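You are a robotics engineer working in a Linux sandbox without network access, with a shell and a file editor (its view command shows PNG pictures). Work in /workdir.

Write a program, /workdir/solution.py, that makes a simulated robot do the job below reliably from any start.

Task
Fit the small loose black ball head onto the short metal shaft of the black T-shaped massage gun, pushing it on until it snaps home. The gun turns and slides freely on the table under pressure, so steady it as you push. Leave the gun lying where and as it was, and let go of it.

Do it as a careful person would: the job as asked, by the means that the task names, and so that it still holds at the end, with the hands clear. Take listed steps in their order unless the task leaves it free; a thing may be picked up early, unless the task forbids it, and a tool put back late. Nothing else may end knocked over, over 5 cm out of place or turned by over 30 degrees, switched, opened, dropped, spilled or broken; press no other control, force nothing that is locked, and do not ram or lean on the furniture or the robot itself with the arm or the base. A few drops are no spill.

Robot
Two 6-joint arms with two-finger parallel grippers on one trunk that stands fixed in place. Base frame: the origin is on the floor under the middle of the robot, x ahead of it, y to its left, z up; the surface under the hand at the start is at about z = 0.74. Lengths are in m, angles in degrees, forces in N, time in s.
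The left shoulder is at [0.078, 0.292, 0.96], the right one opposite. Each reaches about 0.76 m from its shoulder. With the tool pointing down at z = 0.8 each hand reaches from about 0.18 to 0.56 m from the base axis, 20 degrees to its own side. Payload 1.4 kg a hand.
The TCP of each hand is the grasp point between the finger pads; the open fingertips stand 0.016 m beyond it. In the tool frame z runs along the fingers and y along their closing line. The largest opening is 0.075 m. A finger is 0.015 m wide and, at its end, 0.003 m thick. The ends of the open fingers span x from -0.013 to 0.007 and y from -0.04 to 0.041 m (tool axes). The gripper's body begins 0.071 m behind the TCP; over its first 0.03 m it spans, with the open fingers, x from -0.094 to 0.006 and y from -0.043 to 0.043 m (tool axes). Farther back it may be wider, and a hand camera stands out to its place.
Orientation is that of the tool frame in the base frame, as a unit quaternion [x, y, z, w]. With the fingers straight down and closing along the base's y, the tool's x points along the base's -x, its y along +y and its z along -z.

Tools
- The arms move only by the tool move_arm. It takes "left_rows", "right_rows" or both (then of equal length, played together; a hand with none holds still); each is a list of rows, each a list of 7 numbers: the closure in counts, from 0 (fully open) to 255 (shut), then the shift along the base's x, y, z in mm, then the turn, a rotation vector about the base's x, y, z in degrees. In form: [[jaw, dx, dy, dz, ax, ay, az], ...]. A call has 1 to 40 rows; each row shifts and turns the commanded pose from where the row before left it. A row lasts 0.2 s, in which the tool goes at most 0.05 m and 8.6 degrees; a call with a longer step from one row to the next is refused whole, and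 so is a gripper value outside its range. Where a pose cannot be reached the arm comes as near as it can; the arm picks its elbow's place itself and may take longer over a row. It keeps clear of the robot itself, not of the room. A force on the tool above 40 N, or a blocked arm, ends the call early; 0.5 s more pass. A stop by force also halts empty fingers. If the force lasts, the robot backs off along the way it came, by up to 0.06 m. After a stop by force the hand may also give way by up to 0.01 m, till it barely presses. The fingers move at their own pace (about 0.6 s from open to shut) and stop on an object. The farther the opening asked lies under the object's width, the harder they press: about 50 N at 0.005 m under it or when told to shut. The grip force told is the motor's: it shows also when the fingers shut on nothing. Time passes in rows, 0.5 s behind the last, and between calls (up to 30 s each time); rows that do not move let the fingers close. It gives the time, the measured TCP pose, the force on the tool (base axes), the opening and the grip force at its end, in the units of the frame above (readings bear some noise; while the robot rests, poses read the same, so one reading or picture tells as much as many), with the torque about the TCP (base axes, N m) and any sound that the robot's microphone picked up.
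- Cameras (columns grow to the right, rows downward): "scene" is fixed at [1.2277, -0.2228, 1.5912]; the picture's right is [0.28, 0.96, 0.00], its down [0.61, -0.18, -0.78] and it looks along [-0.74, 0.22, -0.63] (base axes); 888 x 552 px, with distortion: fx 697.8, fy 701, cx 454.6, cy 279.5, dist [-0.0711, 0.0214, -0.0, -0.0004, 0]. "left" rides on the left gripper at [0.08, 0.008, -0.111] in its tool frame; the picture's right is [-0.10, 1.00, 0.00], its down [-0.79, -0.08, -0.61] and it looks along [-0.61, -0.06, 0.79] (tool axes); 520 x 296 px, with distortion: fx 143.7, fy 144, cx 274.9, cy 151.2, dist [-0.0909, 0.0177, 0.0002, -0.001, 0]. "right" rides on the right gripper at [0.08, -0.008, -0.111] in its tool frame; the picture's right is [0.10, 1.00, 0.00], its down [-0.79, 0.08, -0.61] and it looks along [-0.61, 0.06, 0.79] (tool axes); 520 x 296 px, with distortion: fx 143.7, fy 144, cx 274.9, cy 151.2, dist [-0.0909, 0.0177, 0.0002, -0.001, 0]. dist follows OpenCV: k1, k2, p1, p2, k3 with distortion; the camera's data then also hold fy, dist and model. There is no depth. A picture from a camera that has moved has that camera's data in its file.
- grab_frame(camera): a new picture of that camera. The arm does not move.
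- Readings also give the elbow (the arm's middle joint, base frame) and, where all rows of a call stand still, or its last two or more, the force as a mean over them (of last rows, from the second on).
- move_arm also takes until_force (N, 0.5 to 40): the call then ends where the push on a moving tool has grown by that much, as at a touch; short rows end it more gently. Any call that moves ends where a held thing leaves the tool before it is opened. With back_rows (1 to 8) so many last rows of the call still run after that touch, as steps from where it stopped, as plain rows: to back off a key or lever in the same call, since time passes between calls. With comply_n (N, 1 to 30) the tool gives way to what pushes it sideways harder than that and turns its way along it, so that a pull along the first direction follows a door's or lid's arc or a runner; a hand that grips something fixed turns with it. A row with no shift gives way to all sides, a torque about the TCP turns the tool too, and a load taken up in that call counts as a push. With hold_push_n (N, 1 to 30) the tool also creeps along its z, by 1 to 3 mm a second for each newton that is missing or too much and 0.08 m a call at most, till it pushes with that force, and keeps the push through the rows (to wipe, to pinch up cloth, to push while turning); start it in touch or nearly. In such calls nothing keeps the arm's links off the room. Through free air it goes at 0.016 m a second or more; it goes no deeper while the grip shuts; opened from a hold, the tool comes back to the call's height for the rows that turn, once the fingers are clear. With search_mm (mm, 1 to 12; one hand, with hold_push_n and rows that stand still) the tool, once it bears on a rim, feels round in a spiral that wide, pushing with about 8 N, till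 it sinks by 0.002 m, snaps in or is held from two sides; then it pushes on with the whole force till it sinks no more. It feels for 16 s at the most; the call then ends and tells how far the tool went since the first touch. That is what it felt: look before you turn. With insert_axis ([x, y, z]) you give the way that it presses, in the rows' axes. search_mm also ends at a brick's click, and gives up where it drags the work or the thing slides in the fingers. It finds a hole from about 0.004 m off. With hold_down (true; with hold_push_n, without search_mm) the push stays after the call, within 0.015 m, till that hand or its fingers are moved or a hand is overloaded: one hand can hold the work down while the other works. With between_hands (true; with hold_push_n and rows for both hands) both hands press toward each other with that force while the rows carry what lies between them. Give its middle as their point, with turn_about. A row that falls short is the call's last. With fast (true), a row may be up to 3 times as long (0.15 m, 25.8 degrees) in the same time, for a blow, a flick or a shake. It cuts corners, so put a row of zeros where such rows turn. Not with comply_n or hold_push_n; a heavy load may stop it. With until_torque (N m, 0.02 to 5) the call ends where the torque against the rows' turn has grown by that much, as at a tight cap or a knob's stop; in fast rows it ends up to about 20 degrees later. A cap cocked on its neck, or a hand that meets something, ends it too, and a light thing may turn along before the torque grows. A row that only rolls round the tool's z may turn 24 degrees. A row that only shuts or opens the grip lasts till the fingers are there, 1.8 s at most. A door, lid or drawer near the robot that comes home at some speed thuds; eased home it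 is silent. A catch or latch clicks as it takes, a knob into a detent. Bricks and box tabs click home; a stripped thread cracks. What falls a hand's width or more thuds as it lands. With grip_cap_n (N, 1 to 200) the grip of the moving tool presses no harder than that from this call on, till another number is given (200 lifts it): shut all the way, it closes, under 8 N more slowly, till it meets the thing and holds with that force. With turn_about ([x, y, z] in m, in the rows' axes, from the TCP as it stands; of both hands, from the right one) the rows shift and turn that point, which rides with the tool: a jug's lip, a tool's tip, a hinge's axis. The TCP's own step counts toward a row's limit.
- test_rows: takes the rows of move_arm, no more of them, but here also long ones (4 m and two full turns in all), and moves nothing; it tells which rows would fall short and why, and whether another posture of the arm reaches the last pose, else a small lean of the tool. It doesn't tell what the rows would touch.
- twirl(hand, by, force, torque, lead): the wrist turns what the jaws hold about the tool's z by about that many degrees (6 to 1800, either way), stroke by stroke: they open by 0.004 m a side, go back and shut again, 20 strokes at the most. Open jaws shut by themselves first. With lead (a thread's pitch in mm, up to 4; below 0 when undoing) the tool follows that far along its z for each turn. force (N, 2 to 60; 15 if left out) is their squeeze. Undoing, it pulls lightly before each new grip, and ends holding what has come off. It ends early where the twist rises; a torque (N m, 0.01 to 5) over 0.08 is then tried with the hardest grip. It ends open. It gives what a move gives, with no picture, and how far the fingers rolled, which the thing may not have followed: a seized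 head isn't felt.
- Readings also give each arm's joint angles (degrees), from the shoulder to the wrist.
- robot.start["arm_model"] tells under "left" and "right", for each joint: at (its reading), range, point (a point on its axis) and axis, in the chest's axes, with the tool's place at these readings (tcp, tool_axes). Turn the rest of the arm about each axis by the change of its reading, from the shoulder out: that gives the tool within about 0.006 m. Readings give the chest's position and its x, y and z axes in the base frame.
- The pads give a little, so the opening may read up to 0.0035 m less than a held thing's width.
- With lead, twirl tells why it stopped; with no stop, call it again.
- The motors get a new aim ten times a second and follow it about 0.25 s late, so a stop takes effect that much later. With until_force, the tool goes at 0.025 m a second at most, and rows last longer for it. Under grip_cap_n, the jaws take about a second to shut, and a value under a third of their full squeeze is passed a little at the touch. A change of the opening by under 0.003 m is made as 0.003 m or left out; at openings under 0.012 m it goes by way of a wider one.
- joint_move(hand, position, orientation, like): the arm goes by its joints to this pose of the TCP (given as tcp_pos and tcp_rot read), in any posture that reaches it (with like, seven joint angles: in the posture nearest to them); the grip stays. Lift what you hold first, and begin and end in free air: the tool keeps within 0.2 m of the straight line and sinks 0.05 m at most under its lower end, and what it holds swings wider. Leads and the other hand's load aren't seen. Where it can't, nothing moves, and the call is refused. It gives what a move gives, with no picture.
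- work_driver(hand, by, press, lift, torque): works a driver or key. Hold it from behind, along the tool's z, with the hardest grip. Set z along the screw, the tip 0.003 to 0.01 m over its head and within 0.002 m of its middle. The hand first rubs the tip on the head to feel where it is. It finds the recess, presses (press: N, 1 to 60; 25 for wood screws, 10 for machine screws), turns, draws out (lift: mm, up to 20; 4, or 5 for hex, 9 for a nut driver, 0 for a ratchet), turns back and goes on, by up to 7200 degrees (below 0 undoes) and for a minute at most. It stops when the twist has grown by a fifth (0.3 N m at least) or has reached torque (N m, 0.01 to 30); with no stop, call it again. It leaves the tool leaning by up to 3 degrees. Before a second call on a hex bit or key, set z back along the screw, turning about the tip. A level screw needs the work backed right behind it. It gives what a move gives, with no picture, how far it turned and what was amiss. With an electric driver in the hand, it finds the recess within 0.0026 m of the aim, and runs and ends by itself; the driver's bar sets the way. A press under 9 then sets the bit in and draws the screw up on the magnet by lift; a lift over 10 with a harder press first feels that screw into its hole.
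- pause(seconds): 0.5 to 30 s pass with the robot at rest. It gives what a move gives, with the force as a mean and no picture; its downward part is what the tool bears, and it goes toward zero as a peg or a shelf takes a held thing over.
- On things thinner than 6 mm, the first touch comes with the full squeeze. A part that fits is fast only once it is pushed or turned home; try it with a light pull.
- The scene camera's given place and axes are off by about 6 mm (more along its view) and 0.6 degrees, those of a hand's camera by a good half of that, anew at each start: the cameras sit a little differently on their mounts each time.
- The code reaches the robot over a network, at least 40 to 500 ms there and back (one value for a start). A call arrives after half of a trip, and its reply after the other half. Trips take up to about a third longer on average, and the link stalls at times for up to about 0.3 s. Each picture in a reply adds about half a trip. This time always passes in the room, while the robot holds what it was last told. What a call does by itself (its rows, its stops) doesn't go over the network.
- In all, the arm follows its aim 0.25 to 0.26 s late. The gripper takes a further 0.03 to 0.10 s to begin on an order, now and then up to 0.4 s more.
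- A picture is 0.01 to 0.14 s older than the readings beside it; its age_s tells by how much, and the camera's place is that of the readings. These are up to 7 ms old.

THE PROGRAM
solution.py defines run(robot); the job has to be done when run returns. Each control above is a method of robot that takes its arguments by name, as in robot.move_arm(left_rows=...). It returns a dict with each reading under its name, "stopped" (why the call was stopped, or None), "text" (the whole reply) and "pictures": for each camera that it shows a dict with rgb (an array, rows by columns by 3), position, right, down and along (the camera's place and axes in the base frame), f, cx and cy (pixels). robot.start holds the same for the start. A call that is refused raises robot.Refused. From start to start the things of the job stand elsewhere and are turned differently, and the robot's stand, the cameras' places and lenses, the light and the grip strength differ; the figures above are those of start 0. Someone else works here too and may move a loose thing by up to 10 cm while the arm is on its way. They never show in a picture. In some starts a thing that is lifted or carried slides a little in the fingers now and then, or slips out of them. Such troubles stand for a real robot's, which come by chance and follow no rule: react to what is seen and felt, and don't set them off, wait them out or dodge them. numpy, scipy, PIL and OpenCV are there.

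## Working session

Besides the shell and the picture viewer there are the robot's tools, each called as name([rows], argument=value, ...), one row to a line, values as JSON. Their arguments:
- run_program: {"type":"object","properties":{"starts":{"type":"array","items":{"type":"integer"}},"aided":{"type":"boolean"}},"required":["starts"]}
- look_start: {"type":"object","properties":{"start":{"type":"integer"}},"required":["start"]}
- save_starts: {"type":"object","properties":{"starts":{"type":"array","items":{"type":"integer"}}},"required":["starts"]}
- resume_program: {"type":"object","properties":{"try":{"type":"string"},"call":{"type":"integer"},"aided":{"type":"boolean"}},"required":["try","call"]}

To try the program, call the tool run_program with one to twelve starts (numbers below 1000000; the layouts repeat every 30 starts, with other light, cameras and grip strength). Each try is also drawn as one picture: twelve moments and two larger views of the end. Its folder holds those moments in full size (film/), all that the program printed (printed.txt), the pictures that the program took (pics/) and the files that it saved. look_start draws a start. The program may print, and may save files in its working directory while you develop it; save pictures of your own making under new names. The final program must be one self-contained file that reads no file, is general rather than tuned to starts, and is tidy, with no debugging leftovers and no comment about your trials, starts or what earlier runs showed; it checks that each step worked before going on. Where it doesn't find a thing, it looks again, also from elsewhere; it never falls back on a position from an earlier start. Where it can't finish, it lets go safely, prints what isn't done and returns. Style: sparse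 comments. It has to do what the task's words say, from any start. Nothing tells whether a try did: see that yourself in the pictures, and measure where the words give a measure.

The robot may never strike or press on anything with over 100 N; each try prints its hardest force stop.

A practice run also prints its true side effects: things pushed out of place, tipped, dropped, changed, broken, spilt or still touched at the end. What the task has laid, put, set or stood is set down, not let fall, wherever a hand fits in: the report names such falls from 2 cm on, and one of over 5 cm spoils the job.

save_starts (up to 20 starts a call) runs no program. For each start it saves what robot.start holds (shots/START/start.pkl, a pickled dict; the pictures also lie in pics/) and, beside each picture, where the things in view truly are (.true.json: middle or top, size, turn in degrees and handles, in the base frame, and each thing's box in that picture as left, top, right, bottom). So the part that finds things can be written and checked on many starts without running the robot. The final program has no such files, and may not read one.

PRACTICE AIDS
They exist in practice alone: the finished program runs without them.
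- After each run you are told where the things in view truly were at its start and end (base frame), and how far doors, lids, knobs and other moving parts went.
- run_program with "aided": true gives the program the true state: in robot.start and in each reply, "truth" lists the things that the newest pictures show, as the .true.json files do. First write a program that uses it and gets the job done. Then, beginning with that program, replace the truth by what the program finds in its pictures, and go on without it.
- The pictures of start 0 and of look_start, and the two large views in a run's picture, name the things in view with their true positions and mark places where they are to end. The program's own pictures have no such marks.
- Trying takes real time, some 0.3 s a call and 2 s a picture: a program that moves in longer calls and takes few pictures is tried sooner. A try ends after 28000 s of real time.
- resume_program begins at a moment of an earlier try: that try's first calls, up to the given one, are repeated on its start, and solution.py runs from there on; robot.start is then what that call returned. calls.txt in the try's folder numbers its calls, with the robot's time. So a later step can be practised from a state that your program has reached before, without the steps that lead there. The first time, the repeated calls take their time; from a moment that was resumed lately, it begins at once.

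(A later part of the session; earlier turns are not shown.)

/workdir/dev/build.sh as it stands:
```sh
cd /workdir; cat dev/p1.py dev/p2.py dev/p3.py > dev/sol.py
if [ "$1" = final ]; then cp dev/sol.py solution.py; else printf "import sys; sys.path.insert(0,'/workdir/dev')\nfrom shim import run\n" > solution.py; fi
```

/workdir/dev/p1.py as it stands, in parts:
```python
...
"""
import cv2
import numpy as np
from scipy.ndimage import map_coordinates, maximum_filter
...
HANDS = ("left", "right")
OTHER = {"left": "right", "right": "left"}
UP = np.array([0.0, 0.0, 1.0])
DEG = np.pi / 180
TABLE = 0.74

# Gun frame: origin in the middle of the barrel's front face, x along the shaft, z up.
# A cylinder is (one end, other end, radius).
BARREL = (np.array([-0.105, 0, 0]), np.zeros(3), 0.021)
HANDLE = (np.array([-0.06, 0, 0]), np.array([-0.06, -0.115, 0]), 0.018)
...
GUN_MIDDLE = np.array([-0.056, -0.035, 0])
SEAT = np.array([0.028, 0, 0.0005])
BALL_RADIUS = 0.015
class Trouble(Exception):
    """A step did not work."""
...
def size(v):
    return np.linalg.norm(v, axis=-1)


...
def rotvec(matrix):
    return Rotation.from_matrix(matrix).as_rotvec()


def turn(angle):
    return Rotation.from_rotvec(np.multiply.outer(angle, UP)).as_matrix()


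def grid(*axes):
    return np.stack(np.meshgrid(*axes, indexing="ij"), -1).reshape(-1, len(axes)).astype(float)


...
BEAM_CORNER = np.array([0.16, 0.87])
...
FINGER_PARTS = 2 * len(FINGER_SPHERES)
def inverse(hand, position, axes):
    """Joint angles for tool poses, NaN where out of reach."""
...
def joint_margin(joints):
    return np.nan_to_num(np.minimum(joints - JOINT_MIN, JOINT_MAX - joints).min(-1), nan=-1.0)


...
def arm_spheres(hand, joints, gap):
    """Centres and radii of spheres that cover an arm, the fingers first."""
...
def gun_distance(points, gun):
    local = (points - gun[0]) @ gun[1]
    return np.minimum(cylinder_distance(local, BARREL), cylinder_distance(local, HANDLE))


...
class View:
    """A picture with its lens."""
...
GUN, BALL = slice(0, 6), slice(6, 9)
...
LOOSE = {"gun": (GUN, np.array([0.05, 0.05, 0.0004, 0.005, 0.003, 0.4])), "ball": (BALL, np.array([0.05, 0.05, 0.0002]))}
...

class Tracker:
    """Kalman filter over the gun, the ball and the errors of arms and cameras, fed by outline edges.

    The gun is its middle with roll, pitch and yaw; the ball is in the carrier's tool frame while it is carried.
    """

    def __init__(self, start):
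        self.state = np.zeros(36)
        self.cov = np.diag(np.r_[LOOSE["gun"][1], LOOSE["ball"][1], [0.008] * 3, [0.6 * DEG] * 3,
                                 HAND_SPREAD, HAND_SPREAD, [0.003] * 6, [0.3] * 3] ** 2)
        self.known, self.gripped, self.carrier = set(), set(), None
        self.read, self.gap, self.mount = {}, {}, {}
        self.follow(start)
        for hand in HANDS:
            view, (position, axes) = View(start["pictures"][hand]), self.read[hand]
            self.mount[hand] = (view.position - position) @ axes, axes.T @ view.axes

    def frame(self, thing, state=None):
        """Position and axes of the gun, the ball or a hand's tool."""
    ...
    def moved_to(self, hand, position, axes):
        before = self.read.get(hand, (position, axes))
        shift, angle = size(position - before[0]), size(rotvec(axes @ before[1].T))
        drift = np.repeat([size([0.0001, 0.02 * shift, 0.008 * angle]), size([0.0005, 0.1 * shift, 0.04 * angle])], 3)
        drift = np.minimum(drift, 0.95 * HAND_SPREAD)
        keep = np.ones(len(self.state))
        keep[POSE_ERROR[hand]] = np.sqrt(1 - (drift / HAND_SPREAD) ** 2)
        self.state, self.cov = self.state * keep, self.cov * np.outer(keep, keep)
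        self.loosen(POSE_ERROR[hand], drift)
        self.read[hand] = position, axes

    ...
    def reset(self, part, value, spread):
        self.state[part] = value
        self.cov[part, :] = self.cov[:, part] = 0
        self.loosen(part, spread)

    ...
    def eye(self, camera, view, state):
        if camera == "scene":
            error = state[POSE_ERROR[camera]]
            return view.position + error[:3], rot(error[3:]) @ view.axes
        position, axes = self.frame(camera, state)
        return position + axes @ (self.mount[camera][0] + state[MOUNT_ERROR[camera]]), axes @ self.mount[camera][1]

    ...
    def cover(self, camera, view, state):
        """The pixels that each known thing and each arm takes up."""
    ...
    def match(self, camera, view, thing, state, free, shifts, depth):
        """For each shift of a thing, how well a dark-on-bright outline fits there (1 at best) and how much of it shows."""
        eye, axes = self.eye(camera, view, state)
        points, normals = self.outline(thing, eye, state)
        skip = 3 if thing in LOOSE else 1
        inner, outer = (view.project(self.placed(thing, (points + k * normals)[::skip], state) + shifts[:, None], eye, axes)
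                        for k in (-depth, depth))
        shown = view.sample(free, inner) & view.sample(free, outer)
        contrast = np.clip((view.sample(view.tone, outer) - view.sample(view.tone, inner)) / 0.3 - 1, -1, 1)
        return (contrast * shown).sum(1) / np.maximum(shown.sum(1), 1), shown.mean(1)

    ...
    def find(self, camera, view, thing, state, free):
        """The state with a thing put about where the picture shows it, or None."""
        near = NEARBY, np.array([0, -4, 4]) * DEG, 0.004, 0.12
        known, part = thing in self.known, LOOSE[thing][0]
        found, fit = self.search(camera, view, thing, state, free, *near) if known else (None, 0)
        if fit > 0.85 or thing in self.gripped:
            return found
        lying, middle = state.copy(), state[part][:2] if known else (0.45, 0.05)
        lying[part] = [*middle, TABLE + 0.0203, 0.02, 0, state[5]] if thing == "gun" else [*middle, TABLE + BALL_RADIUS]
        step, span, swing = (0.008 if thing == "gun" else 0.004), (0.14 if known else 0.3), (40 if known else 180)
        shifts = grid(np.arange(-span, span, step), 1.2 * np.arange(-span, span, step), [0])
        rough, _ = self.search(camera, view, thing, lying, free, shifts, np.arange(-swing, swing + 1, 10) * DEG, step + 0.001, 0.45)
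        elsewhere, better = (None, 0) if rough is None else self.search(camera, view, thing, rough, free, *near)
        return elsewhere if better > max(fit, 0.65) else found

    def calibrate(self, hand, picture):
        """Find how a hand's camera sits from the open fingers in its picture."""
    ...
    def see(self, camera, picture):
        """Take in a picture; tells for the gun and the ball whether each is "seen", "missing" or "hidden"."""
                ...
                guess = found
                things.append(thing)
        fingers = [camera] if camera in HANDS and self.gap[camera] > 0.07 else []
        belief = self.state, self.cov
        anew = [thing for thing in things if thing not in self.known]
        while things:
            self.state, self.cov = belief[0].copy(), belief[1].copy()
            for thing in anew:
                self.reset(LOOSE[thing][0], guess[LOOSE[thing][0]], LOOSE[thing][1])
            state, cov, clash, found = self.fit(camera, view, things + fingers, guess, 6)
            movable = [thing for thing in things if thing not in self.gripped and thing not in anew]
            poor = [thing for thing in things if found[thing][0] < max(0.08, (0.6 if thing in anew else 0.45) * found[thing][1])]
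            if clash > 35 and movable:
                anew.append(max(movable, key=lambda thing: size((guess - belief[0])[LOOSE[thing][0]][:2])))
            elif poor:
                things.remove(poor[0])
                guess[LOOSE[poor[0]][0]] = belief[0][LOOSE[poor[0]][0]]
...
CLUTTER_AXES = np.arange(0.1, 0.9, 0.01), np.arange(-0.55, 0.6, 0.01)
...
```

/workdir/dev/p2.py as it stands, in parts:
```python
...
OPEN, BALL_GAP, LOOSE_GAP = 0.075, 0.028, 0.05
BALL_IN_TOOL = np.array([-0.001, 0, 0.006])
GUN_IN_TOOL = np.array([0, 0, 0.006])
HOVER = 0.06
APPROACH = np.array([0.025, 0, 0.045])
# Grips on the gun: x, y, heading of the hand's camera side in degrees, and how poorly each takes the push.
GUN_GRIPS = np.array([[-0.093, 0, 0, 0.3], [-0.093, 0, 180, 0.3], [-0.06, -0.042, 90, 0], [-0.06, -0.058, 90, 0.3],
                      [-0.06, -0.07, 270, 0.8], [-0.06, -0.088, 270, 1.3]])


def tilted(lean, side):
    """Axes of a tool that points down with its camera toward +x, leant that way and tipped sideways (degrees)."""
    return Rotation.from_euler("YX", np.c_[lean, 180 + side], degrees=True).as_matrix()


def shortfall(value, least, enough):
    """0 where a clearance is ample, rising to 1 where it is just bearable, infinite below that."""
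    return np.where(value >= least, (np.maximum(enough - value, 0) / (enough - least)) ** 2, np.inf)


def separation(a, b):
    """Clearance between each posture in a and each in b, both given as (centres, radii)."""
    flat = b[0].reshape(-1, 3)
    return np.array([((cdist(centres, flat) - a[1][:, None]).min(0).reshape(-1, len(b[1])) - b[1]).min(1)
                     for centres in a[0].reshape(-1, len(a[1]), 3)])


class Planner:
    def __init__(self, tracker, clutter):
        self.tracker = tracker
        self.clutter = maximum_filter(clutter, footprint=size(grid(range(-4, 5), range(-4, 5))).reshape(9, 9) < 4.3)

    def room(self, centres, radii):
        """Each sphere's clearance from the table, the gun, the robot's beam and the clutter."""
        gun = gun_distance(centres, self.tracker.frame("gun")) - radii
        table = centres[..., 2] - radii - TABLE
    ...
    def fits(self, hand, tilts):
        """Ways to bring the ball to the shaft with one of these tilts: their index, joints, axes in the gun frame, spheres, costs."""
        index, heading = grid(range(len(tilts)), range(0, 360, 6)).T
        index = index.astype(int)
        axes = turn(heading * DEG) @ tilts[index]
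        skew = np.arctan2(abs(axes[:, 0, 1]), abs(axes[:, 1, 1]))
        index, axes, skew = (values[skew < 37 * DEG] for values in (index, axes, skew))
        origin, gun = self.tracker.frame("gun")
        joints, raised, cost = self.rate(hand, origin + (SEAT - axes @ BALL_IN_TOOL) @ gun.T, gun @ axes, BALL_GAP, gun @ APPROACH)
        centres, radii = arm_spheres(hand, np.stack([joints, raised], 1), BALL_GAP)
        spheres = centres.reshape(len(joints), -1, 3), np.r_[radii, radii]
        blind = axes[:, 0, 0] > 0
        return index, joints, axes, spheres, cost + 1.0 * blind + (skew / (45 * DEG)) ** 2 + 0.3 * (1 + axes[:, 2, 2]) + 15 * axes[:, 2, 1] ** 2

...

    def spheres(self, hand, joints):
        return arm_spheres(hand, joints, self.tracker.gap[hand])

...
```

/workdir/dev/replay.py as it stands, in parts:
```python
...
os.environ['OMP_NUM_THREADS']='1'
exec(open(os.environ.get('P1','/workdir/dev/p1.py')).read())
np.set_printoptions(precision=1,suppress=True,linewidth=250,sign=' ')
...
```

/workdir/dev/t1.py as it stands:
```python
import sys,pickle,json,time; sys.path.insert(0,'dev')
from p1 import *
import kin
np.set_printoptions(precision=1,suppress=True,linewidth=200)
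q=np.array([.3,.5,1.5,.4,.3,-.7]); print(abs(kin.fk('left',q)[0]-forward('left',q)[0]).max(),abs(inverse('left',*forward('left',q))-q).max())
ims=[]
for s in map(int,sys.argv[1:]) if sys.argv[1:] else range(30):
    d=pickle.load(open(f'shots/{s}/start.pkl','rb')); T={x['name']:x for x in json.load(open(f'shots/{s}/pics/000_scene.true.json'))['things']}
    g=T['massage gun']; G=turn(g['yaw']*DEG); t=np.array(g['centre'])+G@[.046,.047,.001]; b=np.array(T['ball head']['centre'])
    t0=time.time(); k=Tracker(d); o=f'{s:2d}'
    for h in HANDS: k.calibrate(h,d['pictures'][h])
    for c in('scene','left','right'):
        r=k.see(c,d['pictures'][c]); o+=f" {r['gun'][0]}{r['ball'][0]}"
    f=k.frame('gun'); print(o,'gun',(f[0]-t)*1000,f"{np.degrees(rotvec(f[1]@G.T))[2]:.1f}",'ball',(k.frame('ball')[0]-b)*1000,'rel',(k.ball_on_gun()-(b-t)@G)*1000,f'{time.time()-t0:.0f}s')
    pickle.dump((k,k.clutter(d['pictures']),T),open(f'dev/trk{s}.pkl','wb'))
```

```bash
cd /workdir; python3 - <<'E'
s=open('dev/p1.py').read()
s=s.replace('''        lying, middle = state.copy(), state[part][:2] if known else (0.45, 0.05)
        lying[part] = [*middle, TABLE + 0.0203, 0.02, 0, state[5]] if thing == "gun" else [*middle, TABLE + BALL_RADIUS]
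''','''        lying = state.copy()
        lying[part] = on_table(thing, state)
''')
s=s.replace("self.reset(LOOSE[thing][0], guess[LOOSE[thing][0]], LOOSE[thing][1])","self.reset(LOOSE[thing][0], on_table(thing, guess), LOOSE[thing][1])")
s=s.replace('''

class Tracker:''','''

def on_table(thing, state):
    """A loose thing's part of the state, with the thing lying on the table."""
    return [*state[:2], TABLE + 0.0203, 0.02, 0, state[5]] if thing == "gun" else [*state[BALL][:2], TABLE + BALL_RADIUS]


class Tracker:''')
s=s.replace('''        self.state = np.zeros(36)
''','''        self.state = np.r_[WORK_SPOT, np.zeros(4), WORK_SPOT, np.zeros(28)]
''')
s=s.replace('''TABLE = 0.74
''','''TABLE = 0.74
WORK_SPOT = np.array([0.43, 0.05])  # well within the reach of both hands
''')
s=s.replace('''        drift = np.repeat([size([0.0001, 0.02 * shift, 0.008 * angle]), size([0.0005, 0.1 * shift, 0.04 * angle])], 3)
''','''        play = np.clip(0.4 * shift, 0.0001, 0.0006)
        drift = np.repeat([size([play, 0.02 * shift, 0.008 * angle]), size([4 * play, 0.1 * shift, 0.04 * angle])], 3)
''')
open('dev/p1.py','w').write(s)
E
export OMP_NUM_THREADS=1; (python3 dev/t1.py $(seq 0 14) > /tmp/a.txt &  python3 dev/t1.py $(seq 15 29) > /tmp/b.txt; wait); cat /tmp/a.txt /tmp/b.txt | tr -s ' ' | cut -d'r' -f1 | paste - - ;python3 dev/replay.py -n75 '030*' '031*'
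```

```text
0.0 4.440892098500626e-16	 0 ss ss ss gun [ 0.3 -1.8 0.1] -0.3 ball [ 0.4 -1.8 0. ] 
 1 ss ss ss gun [-0.1 -2.1 -0. ] 0.1 ball [ 0.1 -2.5 -0. ] 	 2 ss ss ss gun [0.6 1.8 0. ] -0.3 ball [-0.6 1.9 -0. ] 
 3 ss ss ss gun [ 1.5 -2.1 0.1] -0.2 ball [ 2. -2.6 -0. ] 	 4 ss ss ss gun [ 6.2 -5.8 -0.1] 0.3 ball [ 5.5 -6.2 -0. ] 
 5 ss ss ss gun [0.4 1.8 0.1] -0.1 ball [-0.1 1.8 0. ] 	 6 ss ss ss gun [ 1.2 -3.3 -0.1] 0.2 ball [ 0.6 -3.3 0. ] 
 7 ss ss ss gun [-2.3 0.8 -0. ] -0.0 ball [-1.7 0.9 0. ] 	 8 ss ss ss gun [1.9 1.6 0.2] -0.7 ball [-0.6 3.1 -0. ] 
 9 ss ss ss gun [ 2.8 4.1 -0. ] 0.9 ball [ 4.6 3. -0. ] 	10 ss ss ss gun [-0. 3.3 0. ] -0.3 ball [-1.2 4. -0. ] 
11 hs ss ss gun [-2.7 1.7 -0. ] 1.0 ball [ 3.6 -0.3 -0. ] 	12 ss ss ss gun [-0.4 -1.2 0. ] -0.1 ball [ 0.9 -2.3 -0. ] 
13 ss ss ss gun [ 3.7 -2.6 -0.1] 0.3 ball [ 2.4 -3.6 0. ] 	14 ss ss ss gun [-0.7 1.6 -0.1] 0.1 ball [ 0.2 1.8 -0. ] 
0.0 4.440892098500626e-16	15 ss ss ss gun [-0.4 3. 0. ] 0.4 ball [-0.4 2.2 -0. ] 
16 ss ss ss gun [-0.8 3.3 -0.1] -0.1 ball [-1.9 3.2 -0. ] 	17 ss ss ss gun [-1.9 1.1 -0. ] 0.6 ball [ 0.2 2. -0. ] 
18 ss ms ss gun [ 1.4 -8.4 0.2] 0.4 ball [ 2.7 -7.5 -0. ] 	19 ss ss ss gun [ 2.3 -0.4 0.1] 0.1 ball [ 0.5 -0.7 -0. ] 
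20 ss ss ss gun [-0.9 -3.7 0. ] 0.5 ball [-0.4 -2.7 -0. ] 	21 ss ss ss gun [-6. 2.3 -0.1] -0.5 ball [-4.3 2.1 -0. ] 
22 ss ss ss gun [-3.3 -1.7 0.2] 0.0 ball [-2.1 -0.8 -0. ] 	23 ss ss ss gun [-1.5 -2.9 -0. ] 0.4 ball [-0.1 -3.1 -0. ] 
24 ss ss ss gun [-1.1 -1.9 -0.1] 0.2 ball [ 1.7 -2.3 -0. ] 	25 ss ss ss gun [-3.3 -2.3 -0. ] -0.4 ball [-3.3 -3.7 -0. ] 
26 ss ss ss gun [ 6.2 -2.4 0.1] 0.7 ball [ 8.3 -3.5 -0. ] 	27 ss ms hs gun [ 6.3 -4.8 -0. ] 0.1 ball [ 8.7 -5.5 -0. ] 
28 ss ss ss gun [ 0.7 -0.9 0.1] 0.3 ball [ 2.5 -2.5 -0. ] 	29 ss ss ss gun [ 3.6 -0.2 0. ] -0.2 ball [ 4. -0.2 -0. ] 
030_start15 n7 missing4 mean [ 0.6 -0.4 -0.2] max [ 1.1  0.8  1.7] 0.18s
031_start0 n6 missing0 mean [ 1.6 -0.2  1.1] max [ 2.8  1.3  2.4] 0.19s
031_start1 n5 missing0 mean [ 0.4 -0.3  1.2] max [ 0.4  0.5  1.9] 0.20s
031_start18 n7 missing2 mean [-0.3 -0.6  1.3] max [ 1.   1.5  1.9] 0.23s
031_start22 n0 missing0 0.42s
031_start26 n1 missing0 mean [ 2.  -1.4 -0.4] max [ 2.   1.4  0.4] 0.25s
031_start4 n5 missing0 mean [ 0.1 -0.3 -0.5] max [ 0.4  1.1  1.7] 0.23s
031_start7 n0 missing0 0.54s
031_start8 n0 missing0 0.31s
```

```bash
cd /workdir; cat > dev/t6.py <<'E'
import sys,pickle; sys.path.insert(0,'dev')
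from p1 import *
np.set_printoptions(precision=2,suppress=True,linewidth=200)
_s,_f=Tracker.search,Tracker.fit
def search(k,c,v,t,*a):
    r=_s(k,c,v,t,*a); t=='gun' and print('  search',c,t,len(a[2]),round(float(r[1]),2),None if r[0] is None else r[0][[0,1,2,5]]*1000); return r
def fit(k,c,*a):
    r=_f(k,c,*a); len(a[1])>1 and print('  fit',c,round(r[2]),{t:np.array(v) for t,v in r[3].items()}); return r
Tracker.search,Tracker.fit=search,fit
ims=[]
for s,cam in zip(map(int,sys.argv[1::2]),sys.argv[2::2]):
    d=pickle.load(open(f'shots/{s}/start.pkl','rb')); k=Tracker(d); print(s)
    for h in HANDS: k.calibrate(h,d['pictures'][h])
    for c in('scene','left','right'): k.see(c,d['pictures'][c])
    v=View(d['pictures'][cam]); im=v.rgb[...,::-1].copy(); e=k.eye(cam,v,k.state)
    for m in k.cover(cam,v,k.state).values(): cv2.drawContours(im,cv2.findContours(m,cv2.RETR_LIST,1)[0],-1,(0,0,255))
    ims.append(im if cam!='scene' else im[130:426,220:740])
cv2.imwrite('dev/v.png',np.hstack(ims))
E
python3 dev/t6.py 11 scene 18 left 27 left
```

```text
11
  search scene gun 5625 0.79 [ 450.    189.2   760.3  1221.73]
  search scene gun 847 0.64 [ 453.    192.2   764.3  1151.92]
  search left gun 5625 0.96 [ 458.    179.6   760.3  1221.73]
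  search left gun 847 0.95 [ 461.    179.6   756.3  1221.73]
  fit left 4 {'gun': array([0.98, 1.  ]), 'ball': array([1., 1.]), 'left': array([1., 1.])}
  search right gun 847 0.96 [ 452.3   175.16  756.31 1125.05]
  fit right 4 {'gun': array([0.81, 0.82]), 'ball': array([1., 1.]), 'right': array([0.98, 0.98])}
18
  search scene gun 5625 0.97 [ 546.     83.6   760.3  2268.93]
  search scene gun 847 0.91 [ 549.     83.6   764.3  2268.93]
  fit scene 1 {'gun': array([0.95, 1.  ]), 'ball': array([1., 1.])}
  search left gun 847 0.0 None
  search left gun 1225 0.62 [ 503.68   77.48  760.3  2058.8 ]
  search left gun 847 0.59 [ 512.68   74.48  748.3  2128.61]
  fit left 9 {'ball': array([1., 1.]), 'left': array([0.52, 0.52])}
  search right gun 847 0.87 [ 534.23   69.26  748.3  2237.87]
  fit right 3 {'gun': array([0.31, 0.31]), 'ball': array([1., 1.]), 'right': array([0.71, 0.71])}
27
  search scene gun 5625 0.75 [  610.    179.6   760.3 -1570.8]
  search scene gun 847 0.78 [  607.     185.6    760.3  -1500.98]
  fit scene 2 {'gun': array([0.83, 1.  ]), 'ball': array([1., 1.])}
  search left gun 847 0.0 None
  search left gun 1225 0.82 [  562.16   167.86   760.3  -1484.37]
  search left gun 847 0.0 None
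  fit left 8 {'ball': array([1., 1.]), 'left': array([1., 1.])}
  search right gun 847 0.0 None
  search right gun 1225 0.56 [  694.17    50.46   760.3  -1128.23]
  search right gun 847 0.0 None
  fit right 4 {'ball': array([0.83, 0.83]), 'right': array([1., 1.])}
```

View /workdir/dev/v.png

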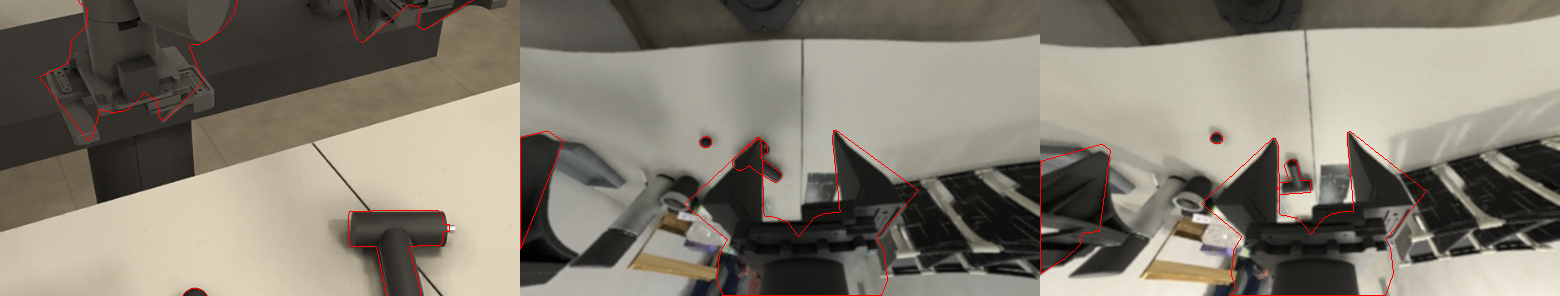

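```bash
cd /workdir; python3 - <<'E'
s=open('dev/p1.py').read()
s=s.replace('''        skip = 3 if thing in LOOSE else 1
''','''        skip = 1
        if thing in LOOSE:
            skip, depth = 3, np.clip(3.2 * size(self.frame(thing, state)[0] - eye) / view.focal[0], depth, 0.009)
''')
s=s.replace('''        rough, _ = self.search(camera, view, thing, lying, free, shifts, np.arange(-swing, swing + 1, 10) * DEG, step + 0.001, 0.45)
        elsewhere, better = (None, 0) if rough is None else self.search(camera, view, thing, rough, free, *near)
        return elsewhere if better > max(fit, 0.65) else found
''','''        rough, better = self.search(camera, view, thing, lying, free, shifts, np.arange(-swing, swing + 1, 10) * DEG, step + 0.001, 0.45)
        if better < max(fit + 0.1, 0.6):
            return found
        refined, _ = self.search(camera, view, thing, rough, free, *near)
        return rough if refined is None else refined
''')
open('dev/p1.py','w').write(s)

s=open('dev/p2.py').read()
a=s.index('class Planner:'); b=s.index('    def spheres(self')
new='''def between(first, second, share):
    """The gun's pose part way along a slide."""
    middles = [origin + axes @ GUN_MIDDLE for origin, axes in (first, second)]
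    axes = turn(share * rotvec(second[1] @ first[1].T)[2]) @ first[1]
    return middles[0] + share * (middles[1] - middles[0]) * [1, 1, 0] - axes @ GUN_MIDDLE, axes


def on(gun, points, axes):
    return gun[0] + points @ gun[1].T, gun[1] @ axes


class Planner:
    def __init__(self, tracker, clutter):
        self.tracker = tracker
        self.clutter = maximum_filter(clutter, footprint=size(grid(range(-4, 5), range(-4, 5))).reshape(9, 9) < 4.3)

    def room(self, centres, radii, gun=None):
        """Each sphere's clearance from the table, the gun, the robot's beam and the clutter."""
        gun = gun_distance(centres, gun or self.tracker.frame("gun")) - radii
        table = centres[..., 2] - radii - TABLE
        beam = size(np.maximum(centres[..., ::2] - BEAM_CORNER, 0)) - radii
        cell = [np.clip(np.searchsorted(axis, centres[..., i]), 0, len(axis) - 1) for i, axis in enumerate(CLUTTER_AXES)]
        heights = self.clutter[cell[0], cell[1]]
        return table, gun, beam, np.where(heights > 0, table - heights, 1)

    def rate(self, hand, positions, axes, gap, above, gun=None):
        """Joints at and `above` tool poses, and their costs."""
        joints, raised = inverse(hand, positions, axes), inverse(hand, positions + above, axes)
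        cost = shortfall(np.minimum(joint_margin(joints), joint_margin(raised)), 4 * DEG, 22 * DEG)
        centres, radii = arm_spheres(hand, np.nan_to_num(joints), gap)
        table, gun, beam, clutter = self.room(centres, radii, gun)
        cost += shortfall(table[:, FINGER_PARTS:].min(1), 0.008, 0.025) + 0.5 * shortfall(table.min(1), 0.001, 0.005)
        cost += 0.5 * shortfall(gun.min(1), 0.002, 0.008) + shortfall(beam.min(1), 0.015, 0.04)
        cost += np.clip(0.5 - clutter[:, 2:].min(1) / 0.02, 0, 1.5)
        return np.nan_to_num(joints), np.nan_to_num(raised), cost

    def holds(self, hand, gun):
        """Ways to grip the gun where it lies: tool poses in the gun frame and costs."""
        index, lean, side = grid(range(len(GUN_GRIPS)), range(-30, 46, 5), range(-16, 17, 8)).T
        grips = GUN_GRIPS[index.astype(int)]
        axes = turn(grips[:, 2] * DEG) @ tilted(lean, side)
        positions = grips[:, :3] * [1, 1, 0] - axes @ GUN_IN_TOOL
        cost = self.rate(hand, *on(gun, positions, axes), OPEN - 0.01, HOVER * UP)[2] + grips[:, 3] + (lean / 70) ** 2 + (side / 30) ** 2
        return positions[cost < np.inf], axes[cost < np.inf], cost[cost < np.inf]

    def slides(self, hand, positions, axes, first, second):
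        """For each grip, the joints after sliding the gun between two poses, and the cost of the worst moment."""
        poses = [between(first, second, share) for share in np.linspace(0, 1, 6)]
        joints, _, costs = zip(*(self.rate(hand, *on(gun, positions, axes), OPEN - 0.01, 0.01 * UP, gun) for gun in poses))
        crowding = np.array([(self.room(gun[0] + GUN_TIPS @ gun[1].T, 0.02)[3] < 0).sum() for gun in poses])
        smooth = abs(np.diff(joints, axis=0)).max((0, 2)) < 1
        return joints[-1], np.where(smooth, np.max(costs, 0) - costs[0], np.inf) + 1.5 * (crowding.max() - crowding[0])

    def fits(self, hand, tilts, gun):
        """Ways to bring the ball to the shaft with one of these tilts: their index, joints, axes in the gun frame, spheres, costs."""
        index, heading = grid(range(len(tilts)), range(0, 360, 6)).T
        index = index.astype(int)
        axes = turn(heading * DEG) @ tilts[index]
        skew = np.arctan2(abs(axes[:, 0, 1]), -axes[:, 1, 1] * np.sign(tilts[0, 0, 0] * tilts[0, 1, 1] + 1e-9) * 0 + abs(axes[:, 1, 1]))
        usable = (skew < 37 * DEG) & (axes[:, 0, 0] < 0)
        index, axes, skew = index[usable], axes[usable], skew[usable]
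        joints, raised, cost = self.rate(hand, *on(gun, SEAT - axes @ BALL_IN_TOOL, axes), BALL_GAP, gun[1] @ APPROACH, gun)
        centres, radii = arm_spheres(hand, np.stack([joints, raised], 1), BALL_GAP)
        spheres = centres.reshape(len(joints), -1, 3), np.r_[radii, radii]
        return index, joints, axes, spheres, cost + (skew / (45 * DEG)) ** 2 + 0.3 * (1 + axes[:, 2, 2]) + 15 * axes[:, 2, 1] ** 2

    def picks(self, hand, tilts):
        """Ways to pick the ball up, a row of headings for each tilt: joints, axes and costs."""
        axes = (turn(np.arange(0, 360, 10) * DEG) @ tilts[:, None]).reshape(-1, 3, 3)
        joints, _, cost = self.rate(hand, self.tracker.frame("ball")[0] - axes @ BALL_IN_TOOL, axes, OPEN - 0.01, HOVER * UP)
        return joints.reshape(len(tilts), -1, 6), axes.reshape(len(tilts), -1, 3, 3), cost.reshape(len(tilts), -1)

    def places(self, gun):
        """Poses in which to work on the gun and their costs: first where it lies, then ever farther slid and turned."""
        middle = gun[0] + gun[1] @ GUN_MIDDLE
        places = [(0, gun)]
        for share, angle in grid((0, 0.5, 1), np.arange(-160, 161, 20) * DEG):
            shift, axes = share * np.r_[WORK_SPOT - middle[:2], 0], turn(angle) @ gun[1]
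            places.append((SLIDE_COST + 2 * size(shift) + 0.3 * abs(angle), (middle + shift - axes @ GUN_MIDDLE, axes)))
        return sorted(places, key=lambda place: place[0])

    def plan(self, carriers=HANDS, held=None):
        """The best postures for both hands; `held` gives the tool's axes at the pick if the ball is already in hand."""
        best, lying = {"cost": np.inf}, self.tracker.frame("gun")
        tilts = tilted(*grid(range(-30, 46, 5), (-8, 0, 8)).T) if held is None else held[None]
        holds = {carrier: self.holds(OTHER[carrier], lying) for carrier in carriers}
        picks = {carrier: self.picks(carrier, tilts) for carrier in carriers if held is None}
        for (detour, place), carrier in product(self.places(lying), carriers):
            positions, hold_axes, hold_cost = holds[carrier]
            if detour + hold_cost.min(initial=np.inf) >= best["cost"]:
                continue
            tilt, joints, fit_axes, fit_spheres, fit_cost = self.fits(carrier, tilts, place)
            if held is None:
                pick_joints, pick_axes, pick_cost = picks[carrier]
                pick_cost = 0.7 * pick_cost[tilt] + 0.1 * (pick_joints[tilt, :, 5] - joints[:, 5:]) ** 2
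                fit_cost = fit_cost + pick_cost.min(1)
            if detour + hold_cost.min() + fit_cost.min() >= best["cost"]:
                continue
            hold_joints, slide_cost = self.slides(OTHER[carrier], positions, hold_axes, lying, place)
            hold_cost = hold_cost + slide_cost + detour
            for i in np.argsort(hold_cost):
                hopeful = np.flatnonzero(fit_cost + hold_cost[i] < best["cost"])
                if not len(hopeful):
                    break
                apart = separation(arm_spheres(OTHER[carrier], hold_joints[i], 0.045), (fit_spheres[0][hopeful], fit_spheres[1]))[0]
                cost = hold_cost[i] + fit_cost[hopeful] + 2 * shortfall(apart, 0.015, 0.05)
                j = hopeful[cost.argmin()]
                if cost.min() < best["cost"]:
                    best = {"cost": cost.min(), "carrier": carrier, "hold": (positions[i], hold_axes[i]), "fit": fit_axes[j],
                            "pick": pick_axes[tilt[j], pick_cost[j].argmin()] if held is None else held,
                            "place": place if detour else None}
        if np.isinf(best["cost"]):
            raise Trouble("no posture lets both hands work on the gun")
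        return best

'''
new=new.replace("-axes[:, 1, 1] * np.sign(tilts[0, 0, 0] * tilts[0, 1, 1] + 1e-9) * 0 + abs(axes[:, 1, 1])","abs(axes[:, 1, 1])")
s=s[:a]+new+s[b:]
s=s.replace('''GUN_GRIPS = np.array([[-0.093, 0, 0, 0.3], [-0.093, 0, 180, 0.3], [-0.06, -0.042, 90, 0], [-0.06, -0.058, 90, 0.3],
                      [-0.06, -0.07, 270, 0.8], [-0.06, -0.088, 270, 1.3]])
''','''GUN_GRIPS = np.array([[-0.093, 0, 0, 0.3], [-0.093, 0, 180, 0.3], [-0.06, -0.042, 90, 0], [-0.06, -0.058, 90, 0.3],
                      [-0.06, -0.07, 270, 1.2], [-0.06, -0.088, 270, 2]])
GUN_TIPS = np.array([SEAT, BARREL[0], HANDLE[0], HANDLE[1], (HANDLE[0] + HANDLE[1]) / 2])
SLIDE_COST = 0.8
''')
open('dev/p2.py','w').write(s)
s=open('dev/p1.py').read()
s=s.replace('import cv2\n','from itertools import product\n\nimport cv2\n')
open('dev/p1.py','w').write(s)
E
cat > dev/t2.py <<'E'
import sys,pickle,json,time; sys.path.insert(0,'dev')
import p1; exec(open('dev/p1.py').read()+open('dev/p2.py').read())
np.set_printoptions(precision=0,suppress=True,linewidth=200)
def desc(R):
    hd=np.degrees(np.arctan2(-R[0,1],R[1,1])) ; hd=(hd+180)%360
    return f'{hd:3.0f}/{np.degrees(np.arcsin(-R[2,0])):3.0f}/{np.degrees(np.arcsin(R[2,1])):3.0f}'
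def show(k,p):
    o=f"{p['cost']:.2f} {p['carrier'][0]} hold {p['hold'][0][:2]*1000} {desc(p['hold'][1])} fit {desc(p['fit'])} pick {desc(p['pick'])}"
    if p['place']:
        f=k.frame('gun'); o+=f" slide {(p['place'][0]+p['place'][1]@GUN_MIDDLE-k.state[:3])[:2]*1000} {rotvec(p['place'][1]@f[1].T)[2]/DEG:.0f}"
    return o
if __name__=='__main__':
  for s in map(int,sys.argv[1:]) if sys.argv[1:] else range(30):
    k,cl,T=pickle.load(open(f'dev/trk{s}.pkl','rb')); P=Planner(k,cl); t0=time.time()
    try: print(f"{s:2d} {k.state[:2]*100} yaw{T['massage gun']['yaw']:5.0f}",show(k,P.plan()),f'{time.time()-t0:.1f}s')
    except Trouble as e: print(s,e)
E
export OMP_NUM_THREADS=1; (python3 dev/t1.py $(seq 0 14) > /tmp/a.txt &  python3 dev/t1.py $(seq 15 29) > /tmp/b.txt; wait); cat /tmp/a.txt /tmp/b.txt | tr -s ' ' | grep -v "ss ss ss"; python3 dev/t2.py
```

```text
0.0 4.440892098500626e-16
0.0 4.440892098500626e-16
 0 [50. 17.] yaw   27 2.02 r hold [-60. -41.]  90/  5/  0 fit 180/-30/  0 pick 310/-30/  0 slide [-36. -59.] 140 1.7s
 1 [37.  2.] yaw  -71 0.65 r hold [-96.   1.] 176/ 30/ -7 fit 180/-30/  0 pick 100/-30/  0 0.4s
 2 [33. 23.] yaw   11 2.03 l hold [-61. -74.] 264/ 45/ -6 fit 174/  5/  0 pick 140/  5/  0 0.9s
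 3 [50.  3.] yaw  -95 0.86 r hold [-96.  -0.] 180/ 30/  0 fit 192/-30/  0 pick 100/-30/  0 0.1s
 4 [41. 16.] yaw -149 2.85 r hold [-60. -74.] 270/ 40/  0 fit 156/-20/  0 pick 320/-20/  0 slide [0. 0.] -20 2.8s
 5 [39. 12.] yaw   59 0.24 l hold [-61. -43.]  89/ -5/  8 fit 180/-30/  0 pick 240/-30/  0 0.1s
 6 [42. 13.] yaw -107 1.28 r hold [-96.   0.]   0/-30/  0 fit 216/-30/  0 pick 100/-30/  0 0.3s
 7 [36. 13.] yaw  167 1.15 r hold [-61. -45.]  86/-30/  7 fit 150/ 10/  0 pick 290/ 10/  0 0.6s
 8 [59. 11.] yaw -109 3.02 r hold [-61. -74.] 265/ 40/ -6 fit 180/-30/  0 pick 110/-30/  0 slide [-157.  -57.] 40 0.6s
 9 [49. 13.] yaw -110 1.52 r hold [-96.  -0.] 180/ 25/  0 fit 216/-30/  0 pick 110/-30/  0 0.2s
10 [40. 20.] yaw   13 2.35 r hold [-61. -42.]  90/ -0/  8 fit 174/-25/  0 pick 330/-25/  0 slide [ 15. -73.] 160 1.6s
11 [45. 18.] yaw   66 0.76 l hold [-96.   1.] 176/ 30/ -7 fit 192/-30/  0 pick 240/-30/  0 0.1s
12 [40. 17.] yaw  178 0.93 r hold [-61. -45.]  86/-30/  7 fit 150/  5/  0 pick 300/  5/  0 0.2s
13 [36. 13.] yaw -116 1.67 l hold [-60. -45.]  90/-30/  0 fit 156/ 15/  0 pick  70/ 15/  0 1.4s
14 [37. 13.] yaw  -62 0.65 r hold [-96.   1.] 176/ 30/ -7 fit 180/-30/  0 pick 110/-30/  0 0.2s
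15 [33.  8.] yaw  -55 0.16 r hold [-61. -43.]  89/-10/  8 fit 174/-30/  0 pick 110/-30/  0 0.2s
16 [39. 19.] yaw  122 0.73 l hold [-62. -39.]  98/ 30/ 14 fit 162/-30/  0 pick 230/-30/  0 0.1s
17 [39. 16.] yaw    2 1.93 r hold [-61. -45.]  87/-25/  7 fit 162/-30/  0 pick 100/-30/  0 slide [  43. -112.] -60 1.8s
18 [54.  7.] yaw  128 2.49 l hold [-61. -38.]  95/ 40/  6 fit 192/-30/  0 pick  30/-30/  0 slide [-114.  -24.] 60 2.1s
19 [44. 13.] yaw  139 1.35 r hold [-60. -42.]  90/ -0/  0 fit 186/-30/  0 pick 320/-30/  0 slide [ -7. -41.] 20 1.2s
20 [39.  7.] yaw   46 1.16 l hold [-61. -45.]  86/-30/  7 fit 159/ 25/ -7 pick 167/ 25/ -7 0.9s
21 [43. 18.] yaw  -83 0.92 r hold [-96.   0.]   0/-30/  0 fit 192/-30/  0 pick 100/-30/  0 0.1s
22 [46. 17.] yaw  -89 2.34 r hold [-61. -69.] 271/-10/ -8 fit 192/-30/  0 pick 100/-30/  0 0.2s
23 [34. 14.] yaw  135 1.35 l hold [-61. -40.]  92/ 15/  8 fit 180/-30/  0 pick 240/-30/  0 slide [ 45. -43.] -40 1.4s
24 [45. 21.] yaw   -7 2.12 r hold [-96.   1.] 176/ 30/ -7 fit 174/-30/  0 pick 110/-30/  0 slide [ -25. -164.] -60 1.4s
25 [35.  1.] yaw  143 1.28 l hold [-61. -41.]  91/  5/  8 fit 174/-30/  0 pick 240/-30/  0 slide [ 0. -0.] -60 1.0s
26 [49.  8.] yaw   10 2.01 r hold [-96.   1.] 176/ 30/ -7 fit 180/-30/  0 pick 100/-30/  0 slide [-61. -33.] -80 1.6s
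27 [60. 18.] yaw  -85 2.98 r hold [-61. -74.] 265/ 40/ -6 fit 186/-30/  0 pick 110/-30/  0 slide [-173. -134.] 0 0.5s
28 [50.  8.] yaw  -77 2.49 r hold [-61. -74.] 265/ 40/ -6 fit 168/-30/  0 pick 100/-30/  0 1.1s
29 [51. 14.] yaw  -18 1.87 r hold [-61. -45.]  87/-25/  7 fit 162/-30/  0 pick 110/-30/  0 slide [-76. -92.] -40 1.5s
```

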